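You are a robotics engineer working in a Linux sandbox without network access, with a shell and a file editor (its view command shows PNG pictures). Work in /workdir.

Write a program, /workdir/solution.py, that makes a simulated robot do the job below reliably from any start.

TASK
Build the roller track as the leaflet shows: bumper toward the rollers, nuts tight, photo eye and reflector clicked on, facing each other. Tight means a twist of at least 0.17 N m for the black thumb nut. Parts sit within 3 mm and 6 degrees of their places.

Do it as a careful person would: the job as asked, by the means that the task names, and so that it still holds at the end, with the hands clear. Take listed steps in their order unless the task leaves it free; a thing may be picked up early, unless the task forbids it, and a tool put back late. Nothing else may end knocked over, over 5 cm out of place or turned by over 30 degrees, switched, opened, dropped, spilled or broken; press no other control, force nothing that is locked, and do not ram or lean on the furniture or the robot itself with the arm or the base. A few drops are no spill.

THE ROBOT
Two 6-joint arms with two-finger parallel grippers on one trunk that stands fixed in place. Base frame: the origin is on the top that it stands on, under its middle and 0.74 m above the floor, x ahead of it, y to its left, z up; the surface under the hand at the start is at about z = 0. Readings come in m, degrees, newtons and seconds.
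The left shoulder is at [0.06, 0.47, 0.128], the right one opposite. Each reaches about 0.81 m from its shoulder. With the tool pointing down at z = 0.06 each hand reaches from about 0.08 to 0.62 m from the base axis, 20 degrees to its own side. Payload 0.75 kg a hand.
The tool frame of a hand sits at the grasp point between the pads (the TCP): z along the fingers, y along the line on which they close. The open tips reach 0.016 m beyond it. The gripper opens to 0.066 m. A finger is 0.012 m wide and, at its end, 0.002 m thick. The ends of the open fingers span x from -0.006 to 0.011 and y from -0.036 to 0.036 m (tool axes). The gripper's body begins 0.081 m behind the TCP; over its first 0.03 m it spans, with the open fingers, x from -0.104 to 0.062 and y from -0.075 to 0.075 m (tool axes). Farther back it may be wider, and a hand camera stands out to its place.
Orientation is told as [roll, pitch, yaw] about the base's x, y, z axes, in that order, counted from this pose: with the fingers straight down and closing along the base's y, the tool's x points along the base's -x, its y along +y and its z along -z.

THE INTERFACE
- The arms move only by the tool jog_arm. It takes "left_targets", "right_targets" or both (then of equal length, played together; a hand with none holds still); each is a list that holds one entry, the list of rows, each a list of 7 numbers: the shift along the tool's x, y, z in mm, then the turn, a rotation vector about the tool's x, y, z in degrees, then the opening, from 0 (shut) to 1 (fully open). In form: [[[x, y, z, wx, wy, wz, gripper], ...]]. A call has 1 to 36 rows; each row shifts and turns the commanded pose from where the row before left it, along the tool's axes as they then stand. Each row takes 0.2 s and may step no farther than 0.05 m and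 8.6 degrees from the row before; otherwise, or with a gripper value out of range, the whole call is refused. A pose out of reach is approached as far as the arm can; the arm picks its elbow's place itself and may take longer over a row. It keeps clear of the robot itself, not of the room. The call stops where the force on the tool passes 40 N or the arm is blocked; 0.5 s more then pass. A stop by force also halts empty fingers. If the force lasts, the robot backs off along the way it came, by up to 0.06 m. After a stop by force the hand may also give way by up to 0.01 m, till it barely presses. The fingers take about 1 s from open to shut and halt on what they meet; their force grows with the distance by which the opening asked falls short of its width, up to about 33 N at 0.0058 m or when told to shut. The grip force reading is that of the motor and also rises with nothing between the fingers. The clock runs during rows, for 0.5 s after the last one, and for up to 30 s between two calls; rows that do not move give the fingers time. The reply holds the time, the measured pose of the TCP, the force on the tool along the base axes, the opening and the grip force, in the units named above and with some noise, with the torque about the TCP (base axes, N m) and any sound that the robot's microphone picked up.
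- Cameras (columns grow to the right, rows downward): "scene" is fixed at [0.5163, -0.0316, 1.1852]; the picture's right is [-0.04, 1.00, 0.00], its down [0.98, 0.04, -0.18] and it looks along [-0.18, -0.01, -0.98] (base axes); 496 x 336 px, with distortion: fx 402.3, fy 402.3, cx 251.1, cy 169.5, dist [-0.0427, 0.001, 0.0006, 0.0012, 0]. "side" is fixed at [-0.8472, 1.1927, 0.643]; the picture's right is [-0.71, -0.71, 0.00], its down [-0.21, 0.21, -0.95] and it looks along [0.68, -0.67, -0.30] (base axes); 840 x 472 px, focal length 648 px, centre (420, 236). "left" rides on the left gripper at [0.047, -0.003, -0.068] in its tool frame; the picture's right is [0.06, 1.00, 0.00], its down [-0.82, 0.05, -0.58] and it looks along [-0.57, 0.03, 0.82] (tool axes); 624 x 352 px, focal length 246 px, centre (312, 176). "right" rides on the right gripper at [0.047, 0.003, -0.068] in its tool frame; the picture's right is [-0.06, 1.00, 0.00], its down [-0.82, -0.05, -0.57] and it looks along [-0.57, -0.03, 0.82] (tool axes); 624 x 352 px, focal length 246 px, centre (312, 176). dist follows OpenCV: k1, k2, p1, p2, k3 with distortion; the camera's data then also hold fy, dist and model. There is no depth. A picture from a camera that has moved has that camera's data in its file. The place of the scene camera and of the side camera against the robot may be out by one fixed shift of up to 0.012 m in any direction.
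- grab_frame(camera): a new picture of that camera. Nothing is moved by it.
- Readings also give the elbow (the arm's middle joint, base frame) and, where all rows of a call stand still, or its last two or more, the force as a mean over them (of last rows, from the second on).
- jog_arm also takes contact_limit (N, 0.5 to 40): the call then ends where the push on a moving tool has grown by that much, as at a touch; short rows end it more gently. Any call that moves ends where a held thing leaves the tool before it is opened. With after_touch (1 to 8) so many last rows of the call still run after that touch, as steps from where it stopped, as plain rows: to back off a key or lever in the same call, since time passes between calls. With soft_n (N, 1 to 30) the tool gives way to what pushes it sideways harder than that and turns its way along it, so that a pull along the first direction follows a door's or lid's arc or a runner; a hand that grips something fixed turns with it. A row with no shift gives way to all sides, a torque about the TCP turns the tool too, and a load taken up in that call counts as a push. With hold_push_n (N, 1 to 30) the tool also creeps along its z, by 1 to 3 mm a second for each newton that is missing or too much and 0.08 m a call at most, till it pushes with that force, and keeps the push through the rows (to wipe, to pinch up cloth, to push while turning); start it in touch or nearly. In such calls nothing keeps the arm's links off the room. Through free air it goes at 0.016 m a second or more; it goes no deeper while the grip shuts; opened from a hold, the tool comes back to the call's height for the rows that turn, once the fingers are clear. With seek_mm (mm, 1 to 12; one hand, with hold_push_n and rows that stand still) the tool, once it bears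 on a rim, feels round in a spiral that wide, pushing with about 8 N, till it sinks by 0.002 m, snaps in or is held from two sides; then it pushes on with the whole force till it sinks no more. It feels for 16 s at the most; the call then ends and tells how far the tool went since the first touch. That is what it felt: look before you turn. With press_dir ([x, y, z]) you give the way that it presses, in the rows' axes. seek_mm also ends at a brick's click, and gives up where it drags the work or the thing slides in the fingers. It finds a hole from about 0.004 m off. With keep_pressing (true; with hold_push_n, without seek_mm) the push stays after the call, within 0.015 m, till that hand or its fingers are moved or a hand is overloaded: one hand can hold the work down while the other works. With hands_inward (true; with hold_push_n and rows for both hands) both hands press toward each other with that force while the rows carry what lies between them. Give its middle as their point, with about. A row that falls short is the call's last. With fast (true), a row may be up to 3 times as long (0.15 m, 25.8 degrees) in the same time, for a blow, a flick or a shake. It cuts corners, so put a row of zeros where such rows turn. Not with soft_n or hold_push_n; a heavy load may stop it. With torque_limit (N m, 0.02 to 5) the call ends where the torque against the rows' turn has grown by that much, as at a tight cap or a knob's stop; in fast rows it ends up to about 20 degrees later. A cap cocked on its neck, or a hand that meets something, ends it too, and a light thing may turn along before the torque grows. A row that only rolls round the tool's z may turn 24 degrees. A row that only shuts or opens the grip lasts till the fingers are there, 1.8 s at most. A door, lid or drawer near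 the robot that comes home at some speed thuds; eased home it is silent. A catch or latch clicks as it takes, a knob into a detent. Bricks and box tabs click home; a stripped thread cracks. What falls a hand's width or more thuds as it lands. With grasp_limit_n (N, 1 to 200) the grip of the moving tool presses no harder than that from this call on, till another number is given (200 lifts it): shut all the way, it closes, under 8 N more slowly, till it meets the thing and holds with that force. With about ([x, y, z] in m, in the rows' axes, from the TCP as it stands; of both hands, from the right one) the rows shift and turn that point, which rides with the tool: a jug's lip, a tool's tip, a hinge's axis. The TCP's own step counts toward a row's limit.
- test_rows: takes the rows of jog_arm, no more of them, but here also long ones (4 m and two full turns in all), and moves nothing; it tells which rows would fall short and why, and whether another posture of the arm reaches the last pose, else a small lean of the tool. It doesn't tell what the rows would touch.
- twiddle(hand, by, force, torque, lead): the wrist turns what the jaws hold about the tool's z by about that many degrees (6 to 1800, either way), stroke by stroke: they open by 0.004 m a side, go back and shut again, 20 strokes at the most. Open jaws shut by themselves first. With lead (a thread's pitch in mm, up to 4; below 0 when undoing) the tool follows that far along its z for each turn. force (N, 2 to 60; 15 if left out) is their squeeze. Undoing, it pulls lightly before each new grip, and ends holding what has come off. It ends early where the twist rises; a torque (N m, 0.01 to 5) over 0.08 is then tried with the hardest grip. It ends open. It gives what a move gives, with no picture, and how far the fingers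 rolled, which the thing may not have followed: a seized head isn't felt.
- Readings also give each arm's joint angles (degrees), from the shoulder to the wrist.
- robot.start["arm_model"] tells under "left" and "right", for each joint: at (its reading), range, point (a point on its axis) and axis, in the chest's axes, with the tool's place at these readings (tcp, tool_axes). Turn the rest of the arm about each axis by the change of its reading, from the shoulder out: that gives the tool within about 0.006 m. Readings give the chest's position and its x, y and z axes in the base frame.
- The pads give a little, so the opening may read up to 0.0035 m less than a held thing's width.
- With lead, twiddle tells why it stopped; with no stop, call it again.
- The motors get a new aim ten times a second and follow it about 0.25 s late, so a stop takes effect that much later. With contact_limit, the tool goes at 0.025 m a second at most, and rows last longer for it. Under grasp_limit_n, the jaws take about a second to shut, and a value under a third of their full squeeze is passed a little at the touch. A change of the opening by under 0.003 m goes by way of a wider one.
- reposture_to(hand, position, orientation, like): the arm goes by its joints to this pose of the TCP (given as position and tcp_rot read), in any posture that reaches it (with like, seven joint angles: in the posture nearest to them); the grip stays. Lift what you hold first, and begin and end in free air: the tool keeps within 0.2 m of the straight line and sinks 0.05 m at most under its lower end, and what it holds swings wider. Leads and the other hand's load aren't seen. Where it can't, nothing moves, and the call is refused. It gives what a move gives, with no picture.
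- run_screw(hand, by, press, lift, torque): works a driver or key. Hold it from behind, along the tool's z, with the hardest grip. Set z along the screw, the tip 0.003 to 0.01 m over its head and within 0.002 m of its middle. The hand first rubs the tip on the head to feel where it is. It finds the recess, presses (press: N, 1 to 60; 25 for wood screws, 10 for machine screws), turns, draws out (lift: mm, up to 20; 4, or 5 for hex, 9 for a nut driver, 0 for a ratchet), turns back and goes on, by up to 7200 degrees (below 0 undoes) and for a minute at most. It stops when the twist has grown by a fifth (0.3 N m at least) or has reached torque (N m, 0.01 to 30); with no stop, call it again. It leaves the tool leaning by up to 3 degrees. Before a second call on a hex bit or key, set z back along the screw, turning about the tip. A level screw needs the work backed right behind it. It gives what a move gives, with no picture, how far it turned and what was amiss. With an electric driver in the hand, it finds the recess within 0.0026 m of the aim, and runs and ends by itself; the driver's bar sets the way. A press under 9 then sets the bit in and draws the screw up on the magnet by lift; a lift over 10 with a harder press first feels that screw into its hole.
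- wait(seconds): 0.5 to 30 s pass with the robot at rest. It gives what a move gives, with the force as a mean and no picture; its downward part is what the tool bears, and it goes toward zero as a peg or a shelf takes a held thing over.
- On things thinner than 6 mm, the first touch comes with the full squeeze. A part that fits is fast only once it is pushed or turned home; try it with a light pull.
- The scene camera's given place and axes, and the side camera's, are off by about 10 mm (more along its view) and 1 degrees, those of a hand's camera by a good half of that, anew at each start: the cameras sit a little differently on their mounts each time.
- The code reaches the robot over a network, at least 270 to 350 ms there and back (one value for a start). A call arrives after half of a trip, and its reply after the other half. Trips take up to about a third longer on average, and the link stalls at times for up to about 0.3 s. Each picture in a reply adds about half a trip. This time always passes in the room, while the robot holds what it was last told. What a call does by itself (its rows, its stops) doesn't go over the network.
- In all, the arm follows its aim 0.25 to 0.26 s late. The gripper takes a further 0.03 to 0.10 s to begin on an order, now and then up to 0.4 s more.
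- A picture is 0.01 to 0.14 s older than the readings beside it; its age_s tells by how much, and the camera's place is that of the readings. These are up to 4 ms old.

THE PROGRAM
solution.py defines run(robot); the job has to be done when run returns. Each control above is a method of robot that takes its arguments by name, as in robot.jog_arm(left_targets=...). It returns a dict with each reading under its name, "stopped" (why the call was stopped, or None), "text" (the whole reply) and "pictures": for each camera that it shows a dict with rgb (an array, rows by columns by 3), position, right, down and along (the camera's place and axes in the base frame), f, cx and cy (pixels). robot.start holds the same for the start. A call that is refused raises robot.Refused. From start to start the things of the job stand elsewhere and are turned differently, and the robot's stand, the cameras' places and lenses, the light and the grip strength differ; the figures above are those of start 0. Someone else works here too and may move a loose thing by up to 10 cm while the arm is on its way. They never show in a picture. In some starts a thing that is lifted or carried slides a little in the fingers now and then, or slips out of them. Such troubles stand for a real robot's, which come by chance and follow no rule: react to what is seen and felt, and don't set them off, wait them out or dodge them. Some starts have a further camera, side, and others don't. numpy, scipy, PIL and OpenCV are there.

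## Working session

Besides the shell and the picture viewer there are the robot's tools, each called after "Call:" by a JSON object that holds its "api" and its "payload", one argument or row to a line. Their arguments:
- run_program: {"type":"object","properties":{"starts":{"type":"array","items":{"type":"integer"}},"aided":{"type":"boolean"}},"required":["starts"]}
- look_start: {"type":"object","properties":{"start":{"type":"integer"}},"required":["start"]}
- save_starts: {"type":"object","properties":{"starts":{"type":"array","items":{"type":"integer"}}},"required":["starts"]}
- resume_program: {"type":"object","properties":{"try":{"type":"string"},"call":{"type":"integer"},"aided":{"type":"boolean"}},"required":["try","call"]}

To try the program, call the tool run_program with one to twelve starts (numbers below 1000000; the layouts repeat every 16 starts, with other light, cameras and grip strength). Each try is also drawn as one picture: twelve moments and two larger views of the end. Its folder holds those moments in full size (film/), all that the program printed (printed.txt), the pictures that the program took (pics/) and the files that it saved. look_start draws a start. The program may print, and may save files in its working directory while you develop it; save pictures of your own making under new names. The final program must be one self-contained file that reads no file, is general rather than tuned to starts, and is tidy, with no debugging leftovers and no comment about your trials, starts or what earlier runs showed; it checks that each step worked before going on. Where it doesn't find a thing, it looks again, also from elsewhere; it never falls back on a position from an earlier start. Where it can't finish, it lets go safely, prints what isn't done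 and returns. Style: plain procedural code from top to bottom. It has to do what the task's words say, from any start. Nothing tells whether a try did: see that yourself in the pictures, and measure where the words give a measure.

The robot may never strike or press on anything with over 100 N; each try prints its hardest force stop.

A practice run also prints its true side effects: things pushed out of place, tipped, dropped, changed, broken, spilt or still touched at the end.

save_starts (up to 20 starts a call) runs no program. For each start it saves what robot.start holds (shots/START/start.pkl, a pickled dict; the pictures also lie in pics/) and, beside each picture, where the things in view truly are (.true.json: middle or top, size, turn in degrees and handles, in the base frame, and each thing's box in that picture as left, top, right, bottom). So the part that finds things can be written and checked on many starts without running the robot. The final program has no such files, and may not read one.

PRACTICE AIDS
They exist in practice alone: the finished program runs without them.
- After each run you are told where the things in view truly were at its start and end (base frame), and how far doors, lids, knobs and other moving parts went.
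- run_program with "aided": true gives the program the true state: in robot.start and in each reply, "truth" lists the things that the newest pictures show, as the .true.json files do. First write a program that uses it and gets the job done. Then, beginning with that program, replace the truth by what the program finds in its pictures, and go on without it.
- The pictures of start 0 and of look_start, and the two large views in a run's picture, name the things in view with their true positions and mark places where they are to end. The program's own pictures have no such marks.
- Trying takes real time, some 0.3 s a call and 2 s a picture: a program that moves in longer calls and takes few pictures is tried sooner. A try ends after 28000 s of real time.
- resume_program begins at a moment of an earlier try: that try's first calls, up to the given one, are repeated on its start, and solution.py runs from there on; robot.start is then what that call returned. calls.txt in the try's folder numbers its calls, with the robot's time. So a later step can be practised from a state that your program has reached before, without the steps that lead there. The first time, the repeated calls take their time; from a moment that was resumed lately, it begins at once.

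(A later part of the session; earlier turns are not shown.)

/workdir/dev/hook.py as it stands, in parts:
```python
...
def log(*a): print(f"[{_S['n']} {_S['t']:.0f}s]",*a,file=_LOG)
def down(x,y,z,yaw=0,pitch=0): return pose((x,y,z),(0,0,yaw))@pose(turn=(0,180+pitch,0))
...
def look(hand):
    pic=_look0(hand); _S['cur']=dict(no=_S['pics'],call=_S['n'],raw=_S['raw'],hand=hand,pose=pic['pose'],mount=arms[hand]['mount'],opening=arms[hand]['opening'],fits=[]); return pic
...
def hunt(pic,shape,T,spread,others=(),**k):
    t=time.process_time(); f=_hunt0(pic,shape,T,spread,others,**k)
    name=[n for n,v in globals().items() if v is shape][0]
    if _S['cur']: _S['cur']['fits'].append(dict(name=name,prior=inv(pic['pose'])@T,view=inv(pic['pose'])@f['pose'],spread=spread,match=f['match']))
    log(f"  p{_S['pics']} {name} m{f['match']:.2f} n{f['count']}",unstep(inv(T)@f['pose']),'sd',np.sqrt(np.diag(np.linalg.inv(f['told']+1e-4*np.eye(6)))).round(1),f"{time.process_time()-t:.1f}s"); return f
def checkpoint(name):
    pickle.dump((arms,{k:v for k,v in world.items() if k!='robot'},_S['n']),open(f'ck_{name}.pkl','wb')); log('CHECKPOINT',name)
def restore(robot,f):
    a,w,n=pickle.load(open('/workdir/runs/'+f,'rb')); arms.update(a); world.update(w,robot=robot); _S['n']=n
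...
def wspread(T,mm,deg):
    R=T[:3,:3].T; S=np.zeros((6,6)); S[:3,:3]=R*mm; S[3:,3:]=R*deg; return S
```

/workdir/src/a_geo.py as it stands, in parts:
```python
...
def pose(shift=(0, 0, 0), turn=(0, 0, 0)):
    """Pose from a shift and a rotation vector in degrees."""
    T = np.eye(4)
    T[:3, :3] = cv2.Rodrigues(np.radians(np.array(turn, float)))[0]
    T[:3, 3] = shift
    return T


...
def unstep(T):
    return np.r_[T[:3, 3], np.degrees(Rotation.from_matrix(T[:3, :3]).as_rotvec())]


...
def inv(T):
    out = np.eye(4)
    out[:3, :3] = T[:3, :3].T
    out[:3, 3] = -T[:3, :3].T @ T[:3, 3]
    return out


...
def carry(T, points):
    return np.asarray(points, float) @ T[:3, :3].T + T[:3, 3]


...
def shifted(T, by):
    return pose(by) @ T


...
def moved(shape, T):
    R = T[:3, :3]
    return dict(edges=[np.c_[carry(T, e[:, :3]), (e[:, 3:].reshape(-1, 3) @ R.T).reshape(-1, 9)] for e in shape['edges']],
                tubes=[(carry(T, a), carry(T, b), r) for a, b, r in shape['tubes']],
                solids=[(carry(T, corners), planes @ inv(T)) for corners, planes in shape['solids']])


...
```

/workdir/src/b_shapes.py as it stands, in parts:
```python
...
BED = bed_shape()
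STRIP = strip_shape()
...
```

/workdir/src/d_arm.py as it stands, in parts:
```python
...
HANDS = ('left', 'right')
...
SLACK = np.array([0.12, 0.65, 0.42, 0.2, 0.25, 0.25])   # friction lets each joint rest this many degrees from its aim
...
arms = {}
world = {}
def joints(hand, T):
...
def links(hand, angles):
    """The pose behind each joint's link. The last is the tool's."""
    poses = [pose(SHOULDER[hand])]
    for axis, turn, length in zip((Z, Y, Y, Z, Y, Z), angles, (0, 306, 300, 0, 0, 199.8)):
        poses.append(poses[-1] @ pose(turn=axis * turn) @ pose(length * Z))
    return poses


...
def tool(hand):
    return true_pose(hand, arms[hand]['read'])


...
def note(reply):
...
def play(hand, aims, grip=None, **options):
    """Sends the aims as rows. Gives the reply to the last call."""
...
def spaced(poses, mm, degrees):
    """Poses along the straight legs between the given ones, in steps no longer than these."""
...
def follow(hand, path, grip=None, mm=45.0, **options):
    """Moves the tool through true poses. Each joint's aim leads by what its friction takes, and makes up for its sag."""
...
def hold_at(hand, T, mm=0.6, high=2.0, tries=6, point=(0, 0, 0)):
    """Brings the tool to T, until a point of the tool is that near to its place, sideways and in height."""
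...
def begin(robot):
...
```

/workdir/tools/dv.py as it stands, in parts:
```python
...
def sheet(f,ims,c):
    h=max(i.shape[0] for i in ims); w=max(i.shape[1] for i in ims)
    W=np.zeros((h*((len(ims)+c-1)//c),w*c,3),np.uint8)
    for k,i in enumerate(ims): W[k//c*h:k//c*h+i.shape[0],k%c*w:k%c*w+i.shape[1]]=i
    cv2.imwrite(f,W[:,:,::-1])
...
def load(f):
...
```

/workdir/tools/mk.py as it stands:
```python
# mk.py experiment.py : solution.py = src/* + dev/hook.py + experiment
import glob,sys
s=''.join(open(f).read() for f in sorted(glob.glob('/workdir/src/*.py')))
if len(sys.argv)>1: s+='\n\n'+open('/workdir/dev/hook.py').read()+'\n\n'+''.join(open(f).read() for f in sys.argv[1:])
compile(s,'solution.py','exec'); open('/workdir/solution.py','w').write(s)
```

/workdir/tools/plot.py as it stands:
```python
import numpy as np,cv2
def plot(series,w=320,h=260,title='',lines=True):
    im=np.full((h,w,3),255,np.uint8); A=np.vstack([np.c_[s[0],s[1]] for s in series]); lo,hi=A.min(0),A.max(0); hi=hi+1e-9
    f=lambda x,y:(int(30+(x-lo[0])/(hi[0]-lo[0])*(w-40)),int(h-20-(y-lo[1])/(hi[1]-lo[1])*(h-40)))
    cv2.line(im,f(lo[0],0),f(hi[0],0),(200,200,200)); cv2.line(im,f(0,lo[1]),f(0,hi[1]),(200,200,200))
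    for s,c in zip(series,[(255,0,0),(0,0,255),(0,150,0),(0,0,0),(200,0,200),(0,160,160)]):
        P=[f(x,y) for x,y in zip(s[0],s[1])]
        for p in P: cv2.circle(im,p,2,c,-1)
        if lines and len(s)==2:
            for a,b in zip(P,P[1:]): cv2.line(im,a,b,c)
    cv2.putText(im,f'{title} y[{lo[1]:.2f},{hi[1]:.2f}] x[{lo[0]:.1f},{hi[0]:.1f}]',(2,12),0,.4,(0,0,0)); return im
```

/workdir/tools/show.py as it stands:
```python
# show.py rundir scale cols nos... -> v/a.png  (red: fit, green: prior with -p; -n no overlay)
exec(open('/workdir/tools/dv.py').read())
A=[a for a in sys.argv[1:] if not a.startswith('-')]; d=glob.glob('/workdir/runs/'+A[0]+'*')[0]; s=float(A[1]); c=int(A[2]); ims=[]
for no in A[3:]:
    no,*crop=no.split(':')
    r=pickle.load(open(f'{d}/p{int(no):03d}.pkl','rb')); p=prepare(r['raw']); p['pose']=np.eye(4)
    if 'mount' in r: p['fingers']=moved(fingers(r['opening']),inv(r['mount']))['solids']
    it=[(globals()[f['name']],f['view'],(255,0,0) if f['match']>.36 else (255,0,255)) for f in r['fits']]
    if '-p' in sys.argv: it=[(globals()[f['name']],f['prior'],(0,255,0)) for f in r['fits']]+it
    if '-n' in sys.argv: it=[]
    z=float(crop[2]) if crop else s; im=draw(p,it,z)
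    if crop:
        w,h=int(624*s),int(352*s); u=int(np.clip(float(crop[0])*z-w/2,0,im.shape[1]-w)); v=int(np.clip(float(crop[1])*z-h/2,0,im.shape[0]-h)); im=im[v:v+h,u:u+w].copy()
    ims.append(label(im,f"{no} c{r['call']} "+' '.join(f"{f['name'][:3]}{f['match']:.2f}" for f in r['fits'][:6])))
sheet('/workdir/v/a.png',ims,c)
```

View /workdir/v/a.png

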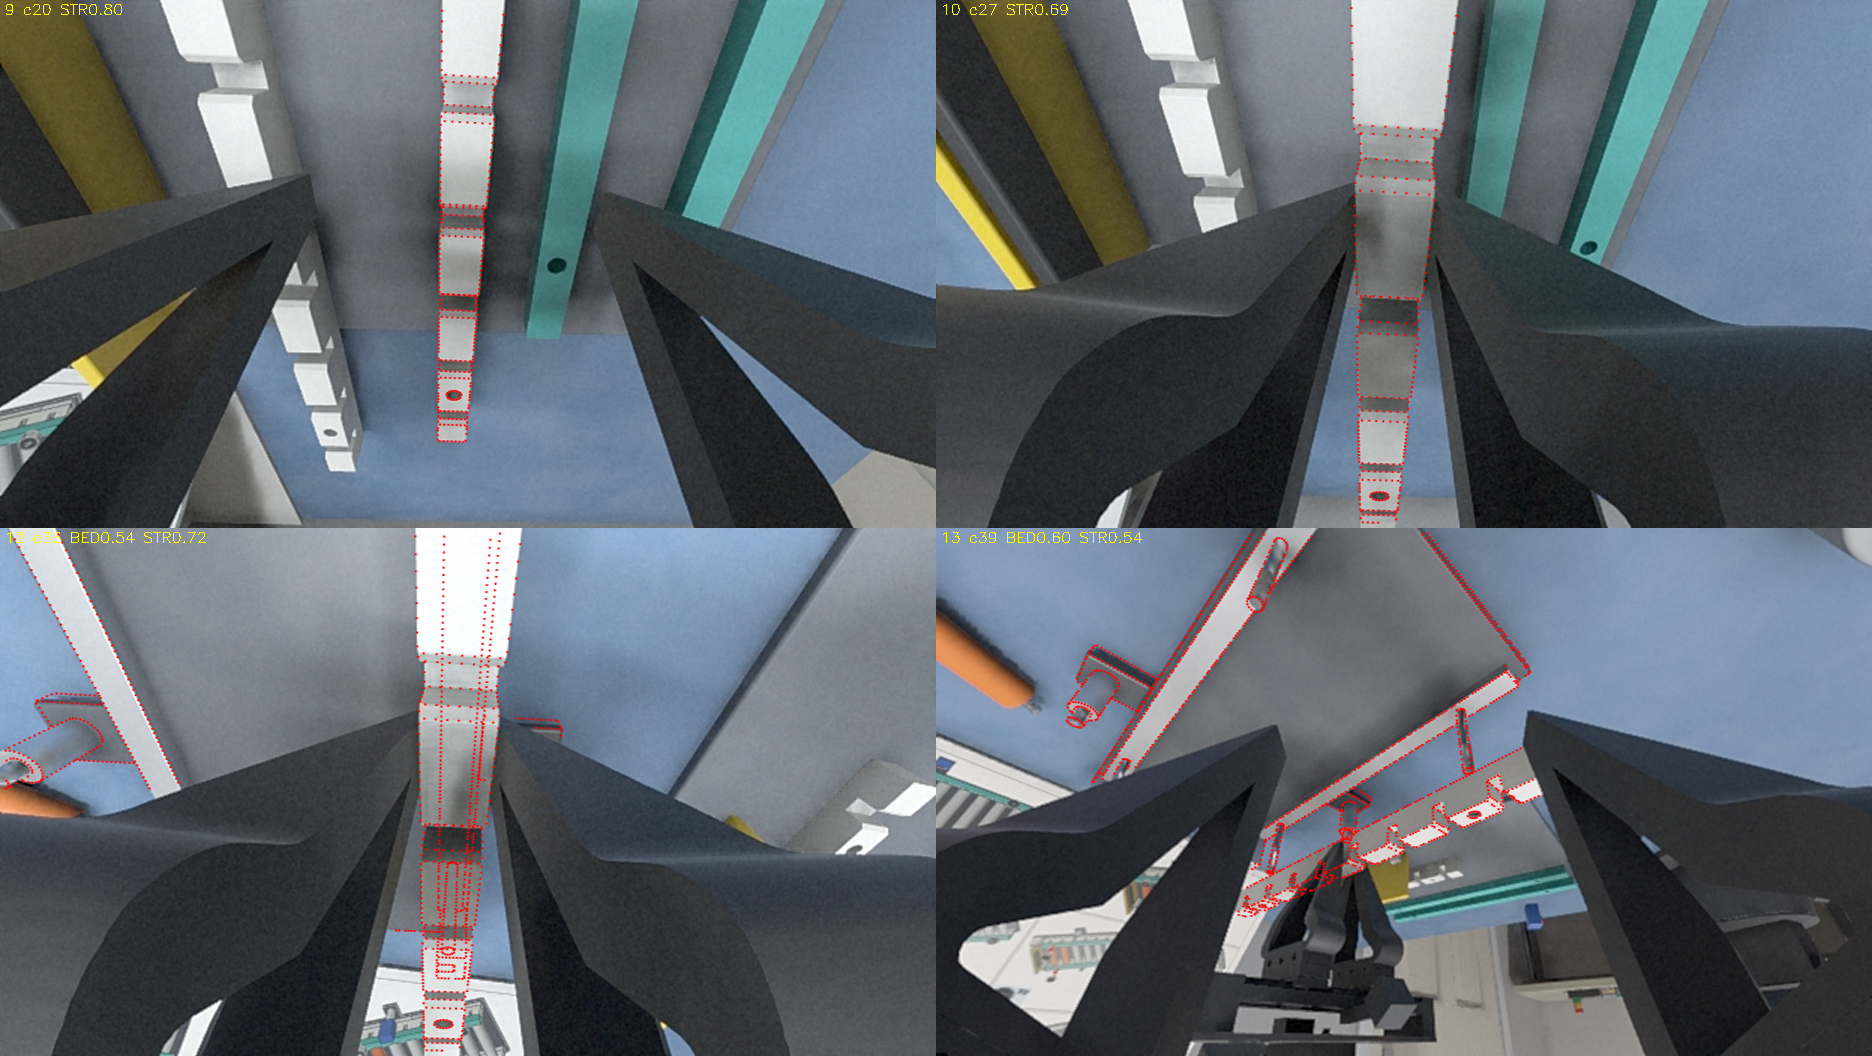

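```bash
cd /workdir && cat > dev/e7.py <<'EOF'
@dev
def run(robot):
    restore(robot,'008_start0/ck_hover.pkl'); h='left'; held=arms[h]['held']; B=world['bed']; holes=carry(held,[(-105,0,0),(105,0,0)])
    def at(x,y,z,yaw=0): return B@pose((x,65+y,z),(0,0,180+yaw))@inv(held)
    def where(t): 
        p=carry(inv(B)@tool(h),holes)-[[105,65,0],[-105,65,0]]; log(t,p[0],p[1],arms[h]['force'])
    for dx,dy in ((0,0),(0,1),(0,2),(2,0),(0,3)):
        follow(h,[at(dx,dy,73)]); hold_at(h,at(dx,dy,71),.5,2,point=holes); where(f'hover {dx} {dy}')
        for z in (66,62,58,54):
            follow(h,[at(dx,dy,z)],mm=3); where(f' z{z}')
        pic=look(h); T=tool(h)@held; held=inv(tool(h))@hunt(pic,STRIP,T,wspread(T,1,1))['pose']; holes=carry(held,[(-105,0,0),(105,0,0)]); where(' seen')
        follow(h,[shifted(tool(h),(0,0,18))],mm=6)
        pic=look(h); T=tool(h)@held; held=inv(tool(h))@hunt(pic,STRIP,T,wspread(T,1,1))['pose']; holes=carry(held,[(-105,0,0),(105,0,0)])
EOF
python tools/mk.py dev/e7.py
```

```text
(no output)
```

Call:
{"api": "resume_program", "payload": {
  "try": "008_start0",
  "call": 39,
  "aided": true
}}

```text
start 0: the program ran to its end; ended at 144 s after 64 calls; force stops 0; side effects: track comb is still touched; picture: runs/009_start0/film.png
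truly, at the start (base frame, m): roller track bed middle [0.335, -0.007, 0.033], turned 9.0 degrees; white bearing strip middle [0.426, 0.314, 0.018], turned 178.0 degrees; teal guide rail middle [0.36, 0.393, 0.014], turned 0.0 degrees; white bearing strip middle [0.458, 0.251, 0.018], turned 0.0 degrees; teal guide rail middle [0.36, 0.348, 0.014], turned 0.0 degrees; steel roller middle [0.275, -0.299, 0.018], turned -110.0 degrees; steel roller middle [0.201, -0.189, 0.01], turned 85.0 degrees; steel roller middle [0.573, -0.467, 0.01], turned 151.0 degrees; steel roller middle [0.371, -0.294, 0.018], turned 0.0 degrees; steel roller middle [0.56, -0.332, 0.01], turned -57.0 degrees; steel roller middle [0.446, -0.519, 0.01], turned -173.0 degrees; orange brake roller middle [0.074, -0.285, 0.01], turned 172.0 degrees; orange brake roller middle [0.411, -0.171, 0.014], turned 178.0 degrees; yellow end stop middle [0.426, 0.208, 0.034], turned -90.0 degrees; black thumb nut middle [0.207, -0.469, 0.007], turned 162.0 degrees; black thumb nut middle [0.321, -0.222, 0.015], turned -150.0 degrees
truly, at the end (base frame, m): roller track bed middle [0.335, -0.007, 0.033], turned 9.0 degrees; white bearing strip middle [0.31, 0.056, 0.079], turned -171.0 degrees; teal guide rail middle [0.36, 0.393, 0.014], turned 0.0 degrees; white bearing strip middle [0.458, 0.251, 0.018], turned 0.0 degrees; teal guide rail middle [0.36, 0.348, 0.014], turned 0.0 degrees; steel roller middle [0.275, -0.299, 0.018], turned -110.0 degrees; steel roller middle [0.201, -0.189, 0.01], turned 85.0 degrees; steel roller middle [0.573, -0.467, 0.01], turned 151.0 degrees; steel roller middle [0.371, -0.294, 0.018], turned 0.0 degrees; steel roller middle [0.56, -0.332, 0.01], turned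 -57.0 degrees; steel roller middle [0.446, -0.519, 0.01], turned -173.0 degrees; orange brake roller middle [0.074, -0.285, 0.01], turned 172.0 degrees; orange brake roller middle [0.411, -0.171, 0.014], turned 178.0 degrees; yellow end stop middle [0.426, 0.208, 0.034], turned -90.0 degrees; black thumb nut middle [0.207, -0.469, 0.007], turned 162.0 degrees; black thumb nut middle [0.321, -0.222, 0.015], turned -150.0 degrees
```

```bash
cd /workdir && cat runs/009*/log.txt
```

```text
[46 79s] hover 0 0 [-0.35  0.4  70.37] [-0.35  0.2  70.13] [ 4.  -8.2 -2.7]
[47 80s]  z66 [-0.28 -2.23 69.89] [-0.28 -2.4  70.03] [ 4.7 -8.7  1.2]
[48 82s]  z62 [ 0.71 -2.68 66.76] [ 0.72 -1.58 65.77] [-2.   3.8  4.4]
[49 84s]  z58 [ 0.89 -2.95 66.76] [ 0.89 -1.84 65.77] [-1.5  1.6 13.6]
[50 86s]  z54 [ 0.99 -2.98 67.06] [ 1.   -2.29 65.33] [ 0.7 -0.9 21.8]
[51 86s]   p1 STRIP m0.70 n280 [ 0.06 -0.06  0.02 -0.32 -0.54 -0.11] sd [0.2 0.3 0.3 0.8 0.1 0.1] 0.1s
[51 86s]  seen [ 0.66 -3.54 66.07] [ 0.67 -2.39 66.13] [ 0.7 -0.9 21.8]
[53 88s]   p2 STRIP m0.70 n280 [-0.02  0.01 -0.02 -0.06 -0.02 -0.01] sd [0.2 0.2 0.3 0.8 0.1 0.1] 0.1s
[60 96s] hover 0 1 [ 0.66 -0.2  72.35] [ 0.66 -0.35 71.92] [  5.5 -10.   -1.5]
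[61 97s]  z66 [-0.44  1.1  67.32] [-0.44  0.74 67.2 ] [ 2.1 -3.4 -0.5]
[62 99s]  z62 [-0.6   0.85 62.23] [-0.6   0.72 62.81] [-0.7  0.7  1.8]
[63 100s]  z58 [-0.05  1.1  58.11] [-0.05  1.16 58.26] [ 1.2 -2.3  3.2]
[64 101s]  z54 [ 0.55  1.21 54.18] [ 0.55  1.12 53.92] [ 0.3 -2.5  3.7]
[65 101s]   p3 STRIP m0.71 n280 [ 0.01 -0.04  0.01 -0.09 -0.01 -0.  ] sd [0.2 0.2 0.3 0.7 0.1 0.1] 0.1s
[65 101s]  seen [ 0.38  1.07 53.93] [ 0.38  0.95 53.57] [ 0.3 -2.5  3.7]
[67 103s]   p4 STRIP m0.71 n280 [-0.02  0.01 -0.02  0.04  0.02  0.04] sd [0.2 0.2 0.3 0.7 0.1 0.1] 0.1s
[68 105s] hover 0 2 [-0.12  2.1  71.62] [-0.12  2.09 71.48] [-0.2 -0.6 -7.4]
[69 106s]  z66 [-0.39  1.24 67.1 ] [-0.39  1.1  67.66] [  5.6 -10.4   0.8]
[70 108s]  z62 [ 0.07  1.43 64.42] [ 0.07  1.14 64.21] [-0.4 -0.7  3. ]
[71 109s]  z58 [-0.39  1.44 59.42] [-0.38  1.32 58.77] [ 1.3 -2.2  3.8]
[72 110s]  z54 [-0.61  1.41 54.42] [-0.61  1.16 54.47] [ 0.  -2.3  4.1]
[73 110s]   p5 STRIP m0.72 n280 [-0.    0.01  0.01  0.02 -0.01 -0.01] sd [0.2 0.2 0.3 0.7 0.1 0.1] 0.1s
[73 110s]  seen [-0.8   1.26 54.57] [-0.8   0.91 54.54] [ 0.  -2.3  4.1]
[75 113s]   p6 STRIP m0.69 n280 [ 0.01  0.    0.02  0.02 -0.01 -0.  ] sd [0.2 0.2 0.3 0.8 0.1 0.1] 0.1s
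[82 120s] hover 2 0 [ 2.14  0.43 70.45] [ 2.14 -0.25 70.74] [  6.9 -13.6  -2.5]
[83 121s]  z66 [ 2.77 -0.45 67.22] [ 2.77 -0.21 66.37] [ 4.9 -8.8  1.7]
[84 123s]  z62 [ 2.6  -0.34 66.62] [ 2.6  -0.13 65.76] [-3.7  6.7  7.1]
[85 124s]  z58 [ 2.9  -1.12 66.51] [ 2.9  -1.26 65.66] [-1.4  1.  15. ]
[86 126s]  z54 [ 3.37 -3.2  67.11] [ 3.38 -2.59 65.53] [-2.6  4.3 19.5]
[87 126s]   p7 STRIP m0.70 n281 [ 0.06 -0.04  0.01 -0.17 -0.42 -0.07] sd [0.2 0.3 0.3 0.8 0.1 0.1] 0.1s
[87 126s]  seen [ 3.31 -3.81 66.32] [ 3.31 -3.   66.21] [-2.6  4.3 19.5]
[89 128s]   p8 STRIP m0.68 n281 [-0.01  0.01 -0.01 -0.04  0.   -0.  ] sd [0.2 0.3 0.3 0.8 0.1 0.1] 0.1s
[96 136s] hover 0 3 [-0.53  3.55 69.97] [-0.53  2.53 69.88] [  6.4 -13.3  -0.7]
[97 138s]  z66 [-0.2   3.58 66.43] [-0.2   4.22 65.94] [ 2.6 -3.7  4. ]
[98 139s]  z62 [-0.05  3.06 66.43] [-0.05  4.08 65.95] [-6.  12.5  3.9]
[99 140s]  z58 [ 0.03  1.65 58.4 ] [ 0.03  0.99 58.2 ] [ 1.4 -3.1  4.1]
[100 142s]  z54 [-0.82  1.77 55.48] [-0.82  0.98 54.87] [ 0.5 -3.1  2.9]
[101 142s]   p9 STRIP m0.71 n284 [ 0.13  0.06  0.02  0.3  -0.73 -0.14] sd [0.2 0.2 0.3 0.7 0.1 0.1] 0.1s
[101 142s]  seen [-0.92  1.21 53.91] [-0.91  0.89 55.34] [ 0.5 -3.1  2.9]
[103 144s]   p10 STRIP m0.68 n284 [ 0.03  0.03  0.04  0.12 -0.02  0.01] sd [0.2 0.2 0.3 0.8 0.1 0.1] 0.1s
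```

```bash
cd /workdir && cat > dev/e7.py <<'EOF'
@dev
def run(robot):
    restore(robot,'008_start0/ck_hover.pkl'); h='left'; held=arms[h]['held']; B=world['bed']; holes=carry(held,[(-105,0,0),(105,0,0)])
    def at(x,y,z,yaw=0): return B@pose((x,66+y,z),(0,0,180+yaw))@inv(held)
    def where(t): 
        p=carry(inv(B)@tool(h),holes)-[[105,66,0],[-105,66,0]]; log(t,p[0],p[1],arms[h]['force'],'aim',unstep(inv(arms[h]['aim'])@arms[h]['read'])[:3])
    for dx,dy,yaw in ((3,-2,0),(0,0,1.6),(-2,2,1),(0,0,0)):
        follow(h,[at(dx,dy,73,yaw)]); hold_at(h,at(dx,dy,70,yaw),.7,2,3,point=holes); where(f'hover {dx} {dy} {yaw}')
        r=play(h,[arms[h]['aim']]*2,hold_push_n=8,seek_mm=5); where(' seek')
        play(h,[arms[h]['aim']]*2); where(' still')
        arms[h]['aim']=links(h, joints(h, arms[h]['read']) - arms[h]['sag'])[-1]
        pic=look(h); T=tool(h)@held; held=inv(tool(h))@hunt(pic,STRIP,T,wspread(T,1,1))['pose']; holes=carry(held,[(-105,0,0),(105,0,0)]); where(' seen')
        hunt(pic,BED,B,wspread(B,1,.3),moved(STRIP,T)['solids'])
        z=(inv(B)@tool(h)@held)[2,3]
        if yaw==0 and dx==0: break
        follow(h,[shifted(tool(h),(0,0,75-z))],mm=8); where(' up')
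        pic=look(h); T=tool(h)@held; held=inv(tool(h))@hunt(pic,STRIP,T,wspread(T,1,1))['pose']; holes=carry(held,[(-105,0,0),(105,0,0)])
EOF
python tools/mk.py dev/e7.py
```

```text
(no output)
```

Call:
{"api": "resume_program", "payload": {
  "try": "008_start0",
  "call": 39,
  "aided": true
}}

```text
start 0: the program ran to its end; ended at 164 s after 34 calls; force stops 0; side effects: track comb is still touched; picture: runs/010_start0/film.png
truly, at the start (base frame, m): roller track bed middle [0.335, -0.007, 0.033], turned 9.0 degrees; white bearing strip middle [0.426, 0.314, 0.018], turned 178.0 degrees; teal guide rail middle [0.36, 0.393, 0.014], turned 0.0 degrees; white bearing strip middle [0.458, 0.251, 0.018], turned 0.0 degrees; teal guide rail middle [0.36, 0.348, 0.014], turned 0.0 degrees; steel roller middle [0.275, -0.299, 0.018], turned -110.0 degrees; steel roller middle [0.201, -0.189, 0.01], turned 85.0 degrees; steel roller middle [0.573, -0.467, 0.01], turned 151.0 degrees; steel roller middle [0.371, -0.294, 0.018], turned 0.0 degrees; steel roller middle [0.56, -0.332, 0.01], turned -57.0 degrees; steel roller middle [0.446, -0.519, 0.01], turned -173.0 degrees; orange brake roller middle [0.074, -0.285, 0.01], turned 172.0 degrees; orange brake roller middle [0.411, -0.171, 0.014], turned 178.0 degrees; yellow end stop middle [0.426, 0.208, 0.034], turned -90.0 degrees; black thumb nut middle [0.207, -0.469, 0.007], turned 162.0 degrees; black thumb nut middle [0.321, -0.222, 0.015], turned -150.0 degrees
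truly, at the end (base frame, m): roller track bed middle [0.335, -0.007, 0.033], turned 9.0 degrees; white bearing strip middle [0.312, 0.047, 0.052], turned -168.0 degrees; teal guide rail middle [0.36, 0.393, 0.014], turned 0.0 degrees; white bearing strip middle [0.458, 0.251, 0.018], turned 0.0 degrees; teal guide rail middle [0.36, 0.348, 0.014], turned 0.0 degrees; steel roller middle [0.275, -0.299, 0.018], turned -110.0 degrees; steel roller middle [0.201, -0.189, 0.01], turned 85.0 degrees; steel roller middle [0.573, -0.467, 0.01], turned 151.0 degrees; steel roller middle [0.371, -0.294, 0.018], turned 0.0 degrees; steel roller middle [0.56, -0.332, 0.01], turned -57.0 degrees; steel roller middle [0.446, -0.519, 0.01], turned -173.0 degrees; orange brake roller middle [0.074, -0.285, 0.01], turned 172.0 degrees; orange brake roller middle [0.411, -0.171, 0.014], turned 178.0 degrees; yellow end stop middle [0.426, 0.208, 0.034], turned -90.0 degrees; black thumb nut middle [0.207, -0.469, 0.007], turned 162.0 degrees; black thumb nut middle [0.321, -0.222, 0.015], turned -150.0 degrees
```

```bash
cd /workdir && cat runs/010*/log.txt
```

```text
[43 76s] hover 3 -2 0 [ 2.3  -0.52 68.47] [ 2.3  -0.7  68.97] [ 1.7 -4.2 -5. ] aim [ 1.32 -0.54  7.84]
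[44 86s]   > jog_arm {'hold_push_n': 8, 'seek_mm': 5} F [-2.3, 3.0, -0.8] M [-0.25, -0.15, -0.06] open 0.0133 32.2 the left tool went since the first touch: [-0.0053, 0.0042, -0.0102] / stopped in row 2 (left hand): it sank and bears again, or is held from two sides; the commanded pose is now the measured one
[44 86s]  seek [-0.72  4.27 57.6 ] [-0.65 -0.38 54.54] [-2.3  3.  -0.8] aim [ 5.87  2.58 19.81]
[45 87s]  still [-0.72  4.27 57.6 ] [-0.65 -0.38 54.54] [-0.9  3.5 -0.7] aim [ 5.87  2.58 19.81]
[46 87s]   p1 STRIP m0.48 n271 [-0.17 -0.04  0.02  0.03  2.89 -0.12] sd [0.2 0.2 0.4 0.8 0.2 0.1] 0.1s
[46 87s]  seen [-0.85  4.1  62.8 ] [-0.34 -0.59 49.07] [-0.9  3.5 -0.7] aim [1.2  0.83 3.66]
[46 87s]   p1 BED m0.55 n183 [ 0.05  0.16 -0.23 -0.01  0.02 -0.  ] sd [0.7 1.6 1.5 0.2 0.7 0.7] 0.0s
[47 89s]  up [-1.47  9.43 68.22] [-0.98  1.84 56.06] [ -2.2   2.5 -17. ] aim [ 4.06  6.96 23.81]
[48 89s]   p2 STRIP m0.53 n246 [-0.43  0.06 -0.15  0.33  3.2   0.89] sd [0.2 0.3 0.4 1.  0.2 0.1] 0.1s
[52 94s] hover 0 0 1.6 [-2.41  3.94 68.29] [-2.31 -2.41 69.01] [ 3.7 -6.9 -8.6] aim [ 5.72  0.07 18.02]
[53 102s]   > jog_arm {'hold_push_n': 8, 'seek_mm': 5} F [-2.4, 2.4, -0.8] M [-0.25, -0.21, 0.04] open 0.0133 33.2 the left tool went since the first touch: [0.001, 0.0001, -0.0243] / stopped in row 2 (left hand): it sank and bears again, or is held from two sides; the commanded pose is now the measured one
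[53 102s]  seek [ 0.48  1.59 17.7 ] [ 0.54 -2.81 20.24] [-2.4  2.4 -0.8] aim [ 1.77  0.21 67.75]
[54 103s]  still [ 0.5   1.69 17.7 ] [ 0.56 -2.71 20.24] [-2.1  3.1 -1.4] aim [ 1.75  0.31 67.74]
[55 103s]   p3 STRIP m0.73 n247 [-0.24 -0.04 -0.25 -0.05  0.66 -0.96] sd [0.2 0.2 0.3 0.7 0.2 0.1] 0.1s
[55 103s]  seen [ 0.53 -0.02 18.75] [ 0.53 -0.98 18.97] [-2.1  3.1 -1.4] aim [ 4.46  3.17 13.46]
[55 103s]   p3 BED m0.42 n77 [-0.11  0.1   0.6   0.11  0.01 -0.57] sd [22.3  9.8 77.9 38.5  2.4  0.2] 0.0s
[56 106s]  up [-0.29  1.83 67.64] [-0.28  0.5  68.18] [ 1.5 -0.6 -7. ] aim [ 5.16  4.56 28.53]
[57 106s]   p4 STRIP m0.67 n246 [-0.09  0.04 -0.13  0.15  0.06 -0.02] sd [0.2 0.2 0.3 0.7 0.2 0.1] 0.1s
[61 111s] hover -2 2 1 [-1.39  2.83 69.82] [-1.35 -1.36 69.71] [ 10.5 -14.8  -1.3] aim [ 2.6   3.06 23.17]
[62 132s]   > jog_arm {'hold_push_n': 8, 'seek_mm': 5} F [1.3, -9.9, 10.1] M [0.35, 0.49, -0.13] open 0.0133 33.4 the left tool went since the first touch: [0.0014, 0.0001, -0.0013]
[62 132s]  seek [ 0.87 -0.87 16.83] [ 0.87 -0.2  18.19] [ 1.3 -9.9 10.1] aim [-1.03  5.32 75.33]
[63 133s]  still [ 0.87 -0.87 16.83] [ 0.87 -0.2  18.19] [-0.2 -9.8  9.8] aim [-1.03  5.32 75.33]
[64 133s]   p5 STRIP m0.73 n242 [ 0.08 -0.    1.07 -0.9   0.39  0.06] sd [0.1 0.2 0.3 0.8 0.2 0.1] 0.1s
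[64 133s]  seen [ 0.72 -1.23 18.5 ] [ 0.72 -0.93 18.22] [-0.2 -9.8  9.8] aim [ 4.75  4.46 18.28]
[64 133s]   p5 BED m0.62 n105 [-0.31 -0.75  0.21  0.07  0.03 -0.04] sd [3.6 0.3 2.1 1.5 4.  0.3] 0.0s
[65 137s]  up [ 0.81  1.02 59.99] [ 0.81  0.07 59.89] [  0.3  -8.  -11.5] aim [ 4.57  7.24 40.85]
[66 137s]   p6 STRIP m0.68 n241 [ 0.01 -0.06 -0.01 -0.25  0.05 -0.21] sd [0.1 0.2 0.3 0.7 0.2 0.1] 0.1s
[70 141s] hover 0 0 0 [11.28  7.7  71.21] [11.38  1.21 69.87] [ 0.1 -1.1 -2.8] aim [-13.85  17.51  30.87]
[71 162s]   > jog_arm {'hold_push_n': 8, 'seek_mm': 5} F [-4.3, 5.9, -1.1] M [-0.22, -0.28, -0.01] open 0.0133 33.2 the left tool went since the first touch: [-0.0109, -0.0098, -0.0243] / stopped in row 2 (left hand): it sank and bears again, or is held from two sides; the commanded pose is now the measured one
[71 162s]  seek [ 0.75 -4.94 45.01] [  0.98 -12.99  39.38] [-4.3  5.9 -1.1] aim [-4.12  6.54 60.32]
[72 163s]  still [ 0.65 -4.92 45.11] [  0.88 -12.97  39.48] [-3.1  4.6 -1.5] aim [-4.02  6.54 60.22]
[73 163s]   p7 STRIP m0.27 n239 [ 0.27 -0.27 -0.31  0.12  0.26  1.53] sd [0.2 0.4 0.6 1.2 0.4 0.1] 0.1s
[73 163s]  seen [ 0.2  -1.95 45.15] [  0.75 -15.78  38.81] [-3.1  4.6 -1.5] aim [-5.28 12.41 27.78]
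[73 163s]   p7 BED m0.58 n278 [-0.13  0.27  0.15 -0.02 -0.2   0.33] sd [0.3 0.1 0.3 0.3 0.1 0.1] 0.0s
```

```bash
cd /workdir
cat > dev/e8.py <<'EOF'
@dev
def run(robot):
    begin(robot); rng=np.random.default_rng(int(robot.start['left_position'][0]*1e4)); rec=[]
    def both(A):
        P={h:spaced([arms[h]['aim'],A[h]],45,8) for h in HANDS}; n=max(len(p) for p in P.values())
        P={h:[arms[h]['aim']]+p+p[-1:]*(n-len(p)) for h,p in P.items()}
        r=note(robot.jog_arm(**{h+'_targets':[[unstep(inv(a)@b).tolist()+[1.] for a,b in zip(p,p[1:])]] for h,p in P.items()}))
        for h in HANDS: arms[h]['aim']=A[h]; rec.append((h,r['time'],A[h],arms[h]['read'],np.r_[r[h+'_ft_force'],r[h+'_moment']]))
    for x,y,z,yaw,pitch in ((300,150,150,-30,0),(380,110,150,-60,-15),(250,350,150,10,0),(480,400,150,30,0)):
        C={'left':down(x,y,z,yaw,pitch),'right':down(x,-y,z,-yaw,pitch)}; both(C)
        for k in range(28):
            both({h:links(h,joints(h,C[h])+rng.normal(size=6)*SLACK*(3 if k<14 else 1))[-1] for h in HANDS})
    pickle.dump(rec,open('rec.pkl','wb'))
EOF
python tools/mk.py dev/e8.py
```

```text
(no output)
```

Call:
{"api": "run_program", "payload": {
  "starts": [0,4],
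  "aided": true
}}

```text
start 0: the program ran to its end; ended at 123 s after 116 calls; force stops 0; side effects: none; picture: runs/011_start0/film.png
truly, at the start (base frame, m): roller track bed middle [0.335, -0.007, 0.033], turned 9.0 degrees; white bearing strip middle [0.426, 0.314, 0.018], turned 178.0 degrees; teal guide rail middle [0.36, 0.393, 0.014], turned 0.0 degrees; white bearing strip middle [0.458, 0.251, 0.018], turned 0.0 degrees; teal guide rail middle [0.36, 0.348, 0.014], turned 0.0 degrees; steel roller middle [0.275, -0.299, 0.018], turned -110.0 degrees; steel roller middle [0.201, -0.189, 0.01], turned 85.0 degrees; steel roller middle [0.573, -0.467, 0.01], turned 151.0 degrees; steel roller middle [0.371, -0.294, 0.018], turned 0.0 degrees; steel roller middle [0.56, -0.332, 0.01], turned -57.0 degrees; steel roller middle [0.446, -0.519, 0.01], turned -173.0 degrees; orange brake roller middle [0.074, -0.285, 0.01], turned 172.0 degrees; orange brake roller middle [0.411, -0.171, 0.014], turned 178.0 degrees; yellow end stop middle [0.426, 0.208, 0.034], turned -90.0 degrees; black thumb nut middle [0.207, -0.469, 0.007], turned 162.0 degrees; black thumb nut middle [0.321, -0.222, 0.015], turned -150.0 degrees
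truly, at the end (base frame, m): roller track bed middle [0.335, -0.007, 0.033], turned 9.0 degrees; white bearing strip middle [0.426, 0.314, 0.018], turned 178.0 degrees; teal guide rail middle [0.36, 0.393, 0.014], turned 0.0 degrees; white bearing strip middle [0.458, 0.251, 0.018], turned 0.0 degrees; teal guide rail middle [0.36, 0.348, 0.014], turned 0.0 degrees; steel roller middle [0.275, -0.299, 0.018], turned -110.0 degrees; steel roller middle [0.201, -0.189, 0.01], turned 85.0 degrees; steel roller middle [0.573, -0.467, 0.01], turned 151.0 degrees; steel roller middle [0.371, -0.294, 0.018], turned 0.0 degrees; steel roller middle [0.56, -0.332, 0.01], turned -57.0 degrees; steel roller middle [0.446, -0.519, 0.01], turned -173.0 degrees; orange brake roller middle [0.074, -0.285, 0.01], turned 172.0 degrees; orange brake roller middle [0.411, -0.171, 0.014], turned 178.0 degrees; yellow end stop middle [0.426, 0.208, 0.034], turned -90.0 degrees; black thumb nut middle [0.207, -0.469, 0.007], turned 162.0 degrees; black thumb nut middle [0.321, -0.222, 0.015], turned -150.0 degrees

start 4: the program ran to its end; ended at 130 s after 116 calls; force stops 0; side effects: none; picture: runs/011_start4/film.png
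truly, at the start (base frame, m): roller track bed middle [0.265, -0.066, 0.033], turned -90.0 degrees; white bearing strip middle [0.306, 0.251, 0.018], turned -1.0 degrees; teal guide rail middle [0.307, 0.341, 0.014], turned -1.0 degrees; white bearing strip middle [0.382, 0.438, 0.01], turned 1.0 degrees; teal guide rail middle [0.234, 0.382, 0.006], turned 180.0 degrees; steel roller middle [-0.015, -0.223, 0.01], turned -172.0 degrees; steel roller middle [0.327, -0.587, 0.01], turned -122.0 degrees; steel roller middle [0.428, -0.036, 0.01], turned -19.0 degrees; steel roller middle [0.321, -0.344, 0.018], turned 0.0 degrees; steel roller middle [0.359, -0.344, 0.018], turned 0.0 degrees; steel roller middle [0.435, -0.344, 0.018], turned 0.0 degrees; orange brake roller middle [0.245, -0.344, 0.018], turned 0.0 degrees; orange brake roller middle [0.397, -0.344, 0.018], turned 0.0 degrees; yellow end stop middle [0.371, 0.155, 0.034], turned -91.0 degrees; black thumb nut middle [0.281, -0.49, 0.008], turned -73.0 degrees; black thumb nut middle [0.213, -0.45, 0.015], turned 141.0 degrees
truly, at the end (base frame, m): roller track bed middle [0.265, -0.066, 0.033], turned -90.0 degrees; white bearing strip middle [0.306, 0.251, 0.018], turned -1.0 degrees; teal guide rail middle [0.307, 0.341, 0.014], turned -1.0 degrees; white bearing strip middle [0.382, 0.438, 0.01], turned 1.0 degrees; teal guide rail middle [0.234, 0.382, 0.006], turned 180.0 degrees; steel roller middle [-0.015, -0.223, 0.01], turned -172.0 degrees; steel roller middle [0.327, -0.587, 0.01], turned -122.0 degrees; steel roller middle [0.428, -0.036, 0.01], turned -19.0 degrees; steel roller middle [0.321, -0.344, 0.018], turned 0.0 degrees; steel roller middle [0.359, -0.344, 0.018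], turned 0.0 degrees; steel roller middle [0.435, -0.344, 0.018], turned 0.0 degrees; orange brake roller middle [0.245, -0.344, 0.018], turned 0.0 degrees; orange brake roller middle [0.397, -0.344, 0.018], turned 0.0 degrees; yellow end stop middle [0.371, 0.155, 0.034], turned -91.0 degrees; black thumb nut middle [0.281, -0.49, 0.008], turned -73.0 degrees; black thumb nut middle [0.213, -0.45, 0.015], turned 141.0 degrees
```

```bash
cd /workdir && cat > /tmp/t.py <<'EOF'
exec(open('/workdir/tools/dv.py').read()); exec(open('tools/plot.py').read())
ims=[]
def tau(h,T,w):
    L=links(h,joints(h,T)); return np.array([ (l[:3,:3]@a)@(w[3:]+np.cross((T[:3,3]-l[:3,3])/1000,w[:3])) for l,a in zip(L,(Z,Y,Y,Z,Y,Z))])
for s in (0,4):
  rec=pickle.load(open(glob.glob(f'runs/011_start{s}/rec.pkl')[0],'rb'))
  for h in HANDS:
    R=[r for r in rec if r[0]==h]; d=np.array([joints(h,r[2])-joints(h,r[3]) for r in R]); t=np.array([tau(h,r[3],r[4]) for r in R])
    for j in range(6): ims.append(plot([(d[k*29:k*29+29,j],t[k*29:k*29+29,j],0) for k in range(4)],title=f'{s}{h[0]} j{j}'))
sheet('v/a.png',ims,6)
EOF
python /tmp/t.py
```

```text
(no output)
```

View /workdir/v/a.png

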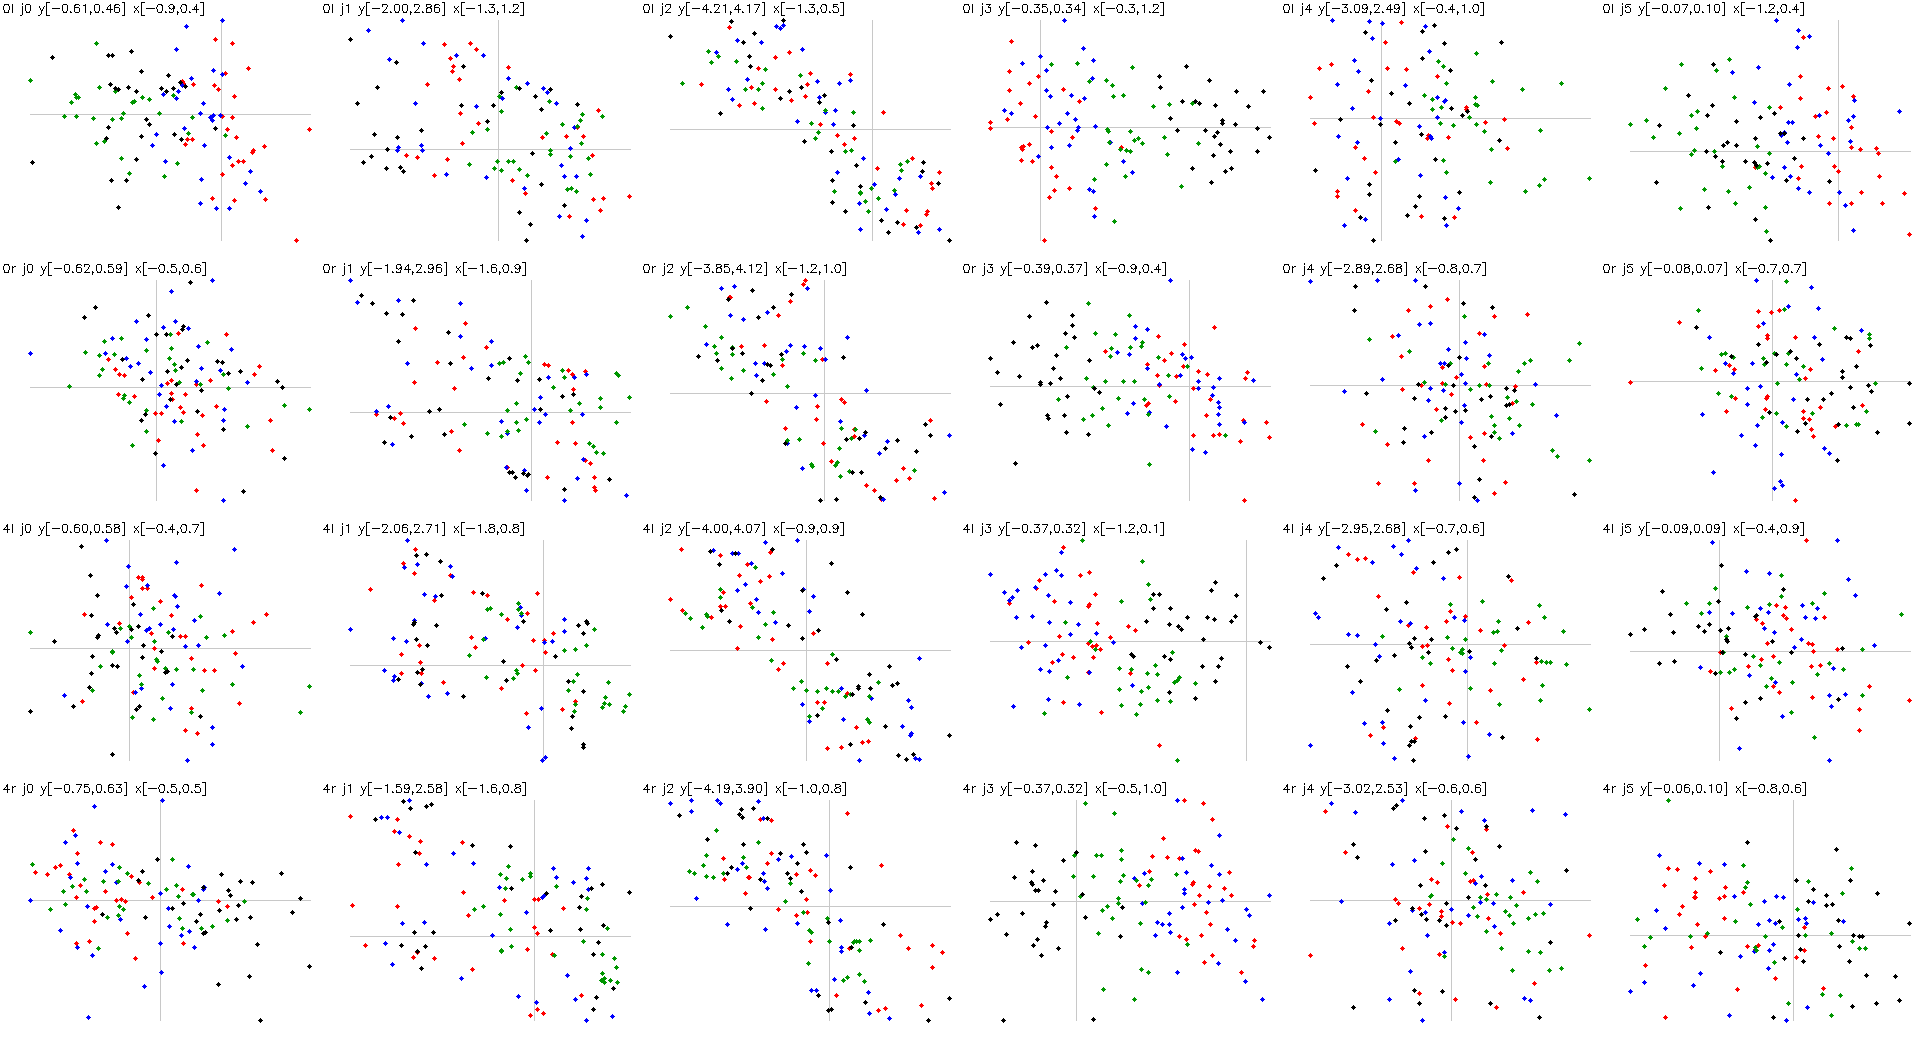

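```bash
cd /workdir && cat > /tmp/t.py <<'EOF'
exec(open('/workdir/tools/dv.py').read()); exec(open('tools/plot.py').read())
ims=[]
for s in (0,4):
  rec=pickle.load(open(f'runs/011_start{s}/rec.pkl','rb'))
  for h in HANDS:
    R=[r for r in rec if r[0]==h]; a=np.array([joints(h,r[2]) for r in R]); q=np.array([joints(h,r[3]) for r in R]); w=np.array([r[4] for r in R]); d=a-q
    res=[];raw=[]
    for k in range(4):
        i=slice(k*29+1,k*29+29); A=np.c_[w[i],np.ones(28)]; x=np.linalg.lstsq(A,d[i],rcond=None)[0]; res.append((d[i]-A@x).std(0)*(28/21)**.5); raw.append(d[i].std(0))
    # play-operator fit: band and residual for each joint
    out=[]
    for j in range(6):
        best=(9,)
        for b in np.arange(0,1,.03):
            e=[]
            for k in range(4):
                i=np.arange(k*29+1,k*29+29)
                e.append(min((q[i,j]-np.clip(q[i-1,j],a[i,j]+c-b,a[i,j]+c+b) for c in -d[i,j].mean()+np.arange(-.2,.21,.04)),key=lambda v:(v**2).sum()))
            best=min(best,(np.concatenate(e).std(),b))
        out.append(best)
    print(s,h,'raw',np.mean(raw,0),'wrench',np.mean(res,0),'\n   band',np.array(out)[:,1],'res',np.array(out)[:,0])
EOF
python /tmp/t.py
```

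```text
0 left raw [0.16 0.55 0.43 0.16 0.23 0.21] wrench [0.16 0.17 0.2  0.14 0.19 0.21] 
   band [0.18 0.63 0.51 0.09 0.21 0.18] res [0.11 0.17 0.15 0.13 0.15 0.16]
0 right raw [0.18 0.57 0.46 0.16 0.27 0.23] wrench [0.19 0.2  0.26 0.13 0.23 0.23] 
   band [0.24 0.66 0.51 0.15 0.27 0.18] res [0.1  0.19 0.21 0.11 0.18 0.17]
4 left raw [0.17 0.57 0.4  0.16 0.24 0.23] wrench [0.18 0.15 0.2  0.13 0.2  0.23] 
   band [0.21 0.66 0.45 0.15 0.21 0.15] res [0.1  0.16 0.15 0.11 0.16 0.18]
4 right raw [0.18 0.59 0.4  0.16 0.23 0.26] wrench [0.17 0.18 0.21 0.13 0.19 0.24] 
   band [0.18 0.66 0.45 0.12 0.15 0.24] res [0.11 0.18 0.16 0.12 0.19 0.16]
```

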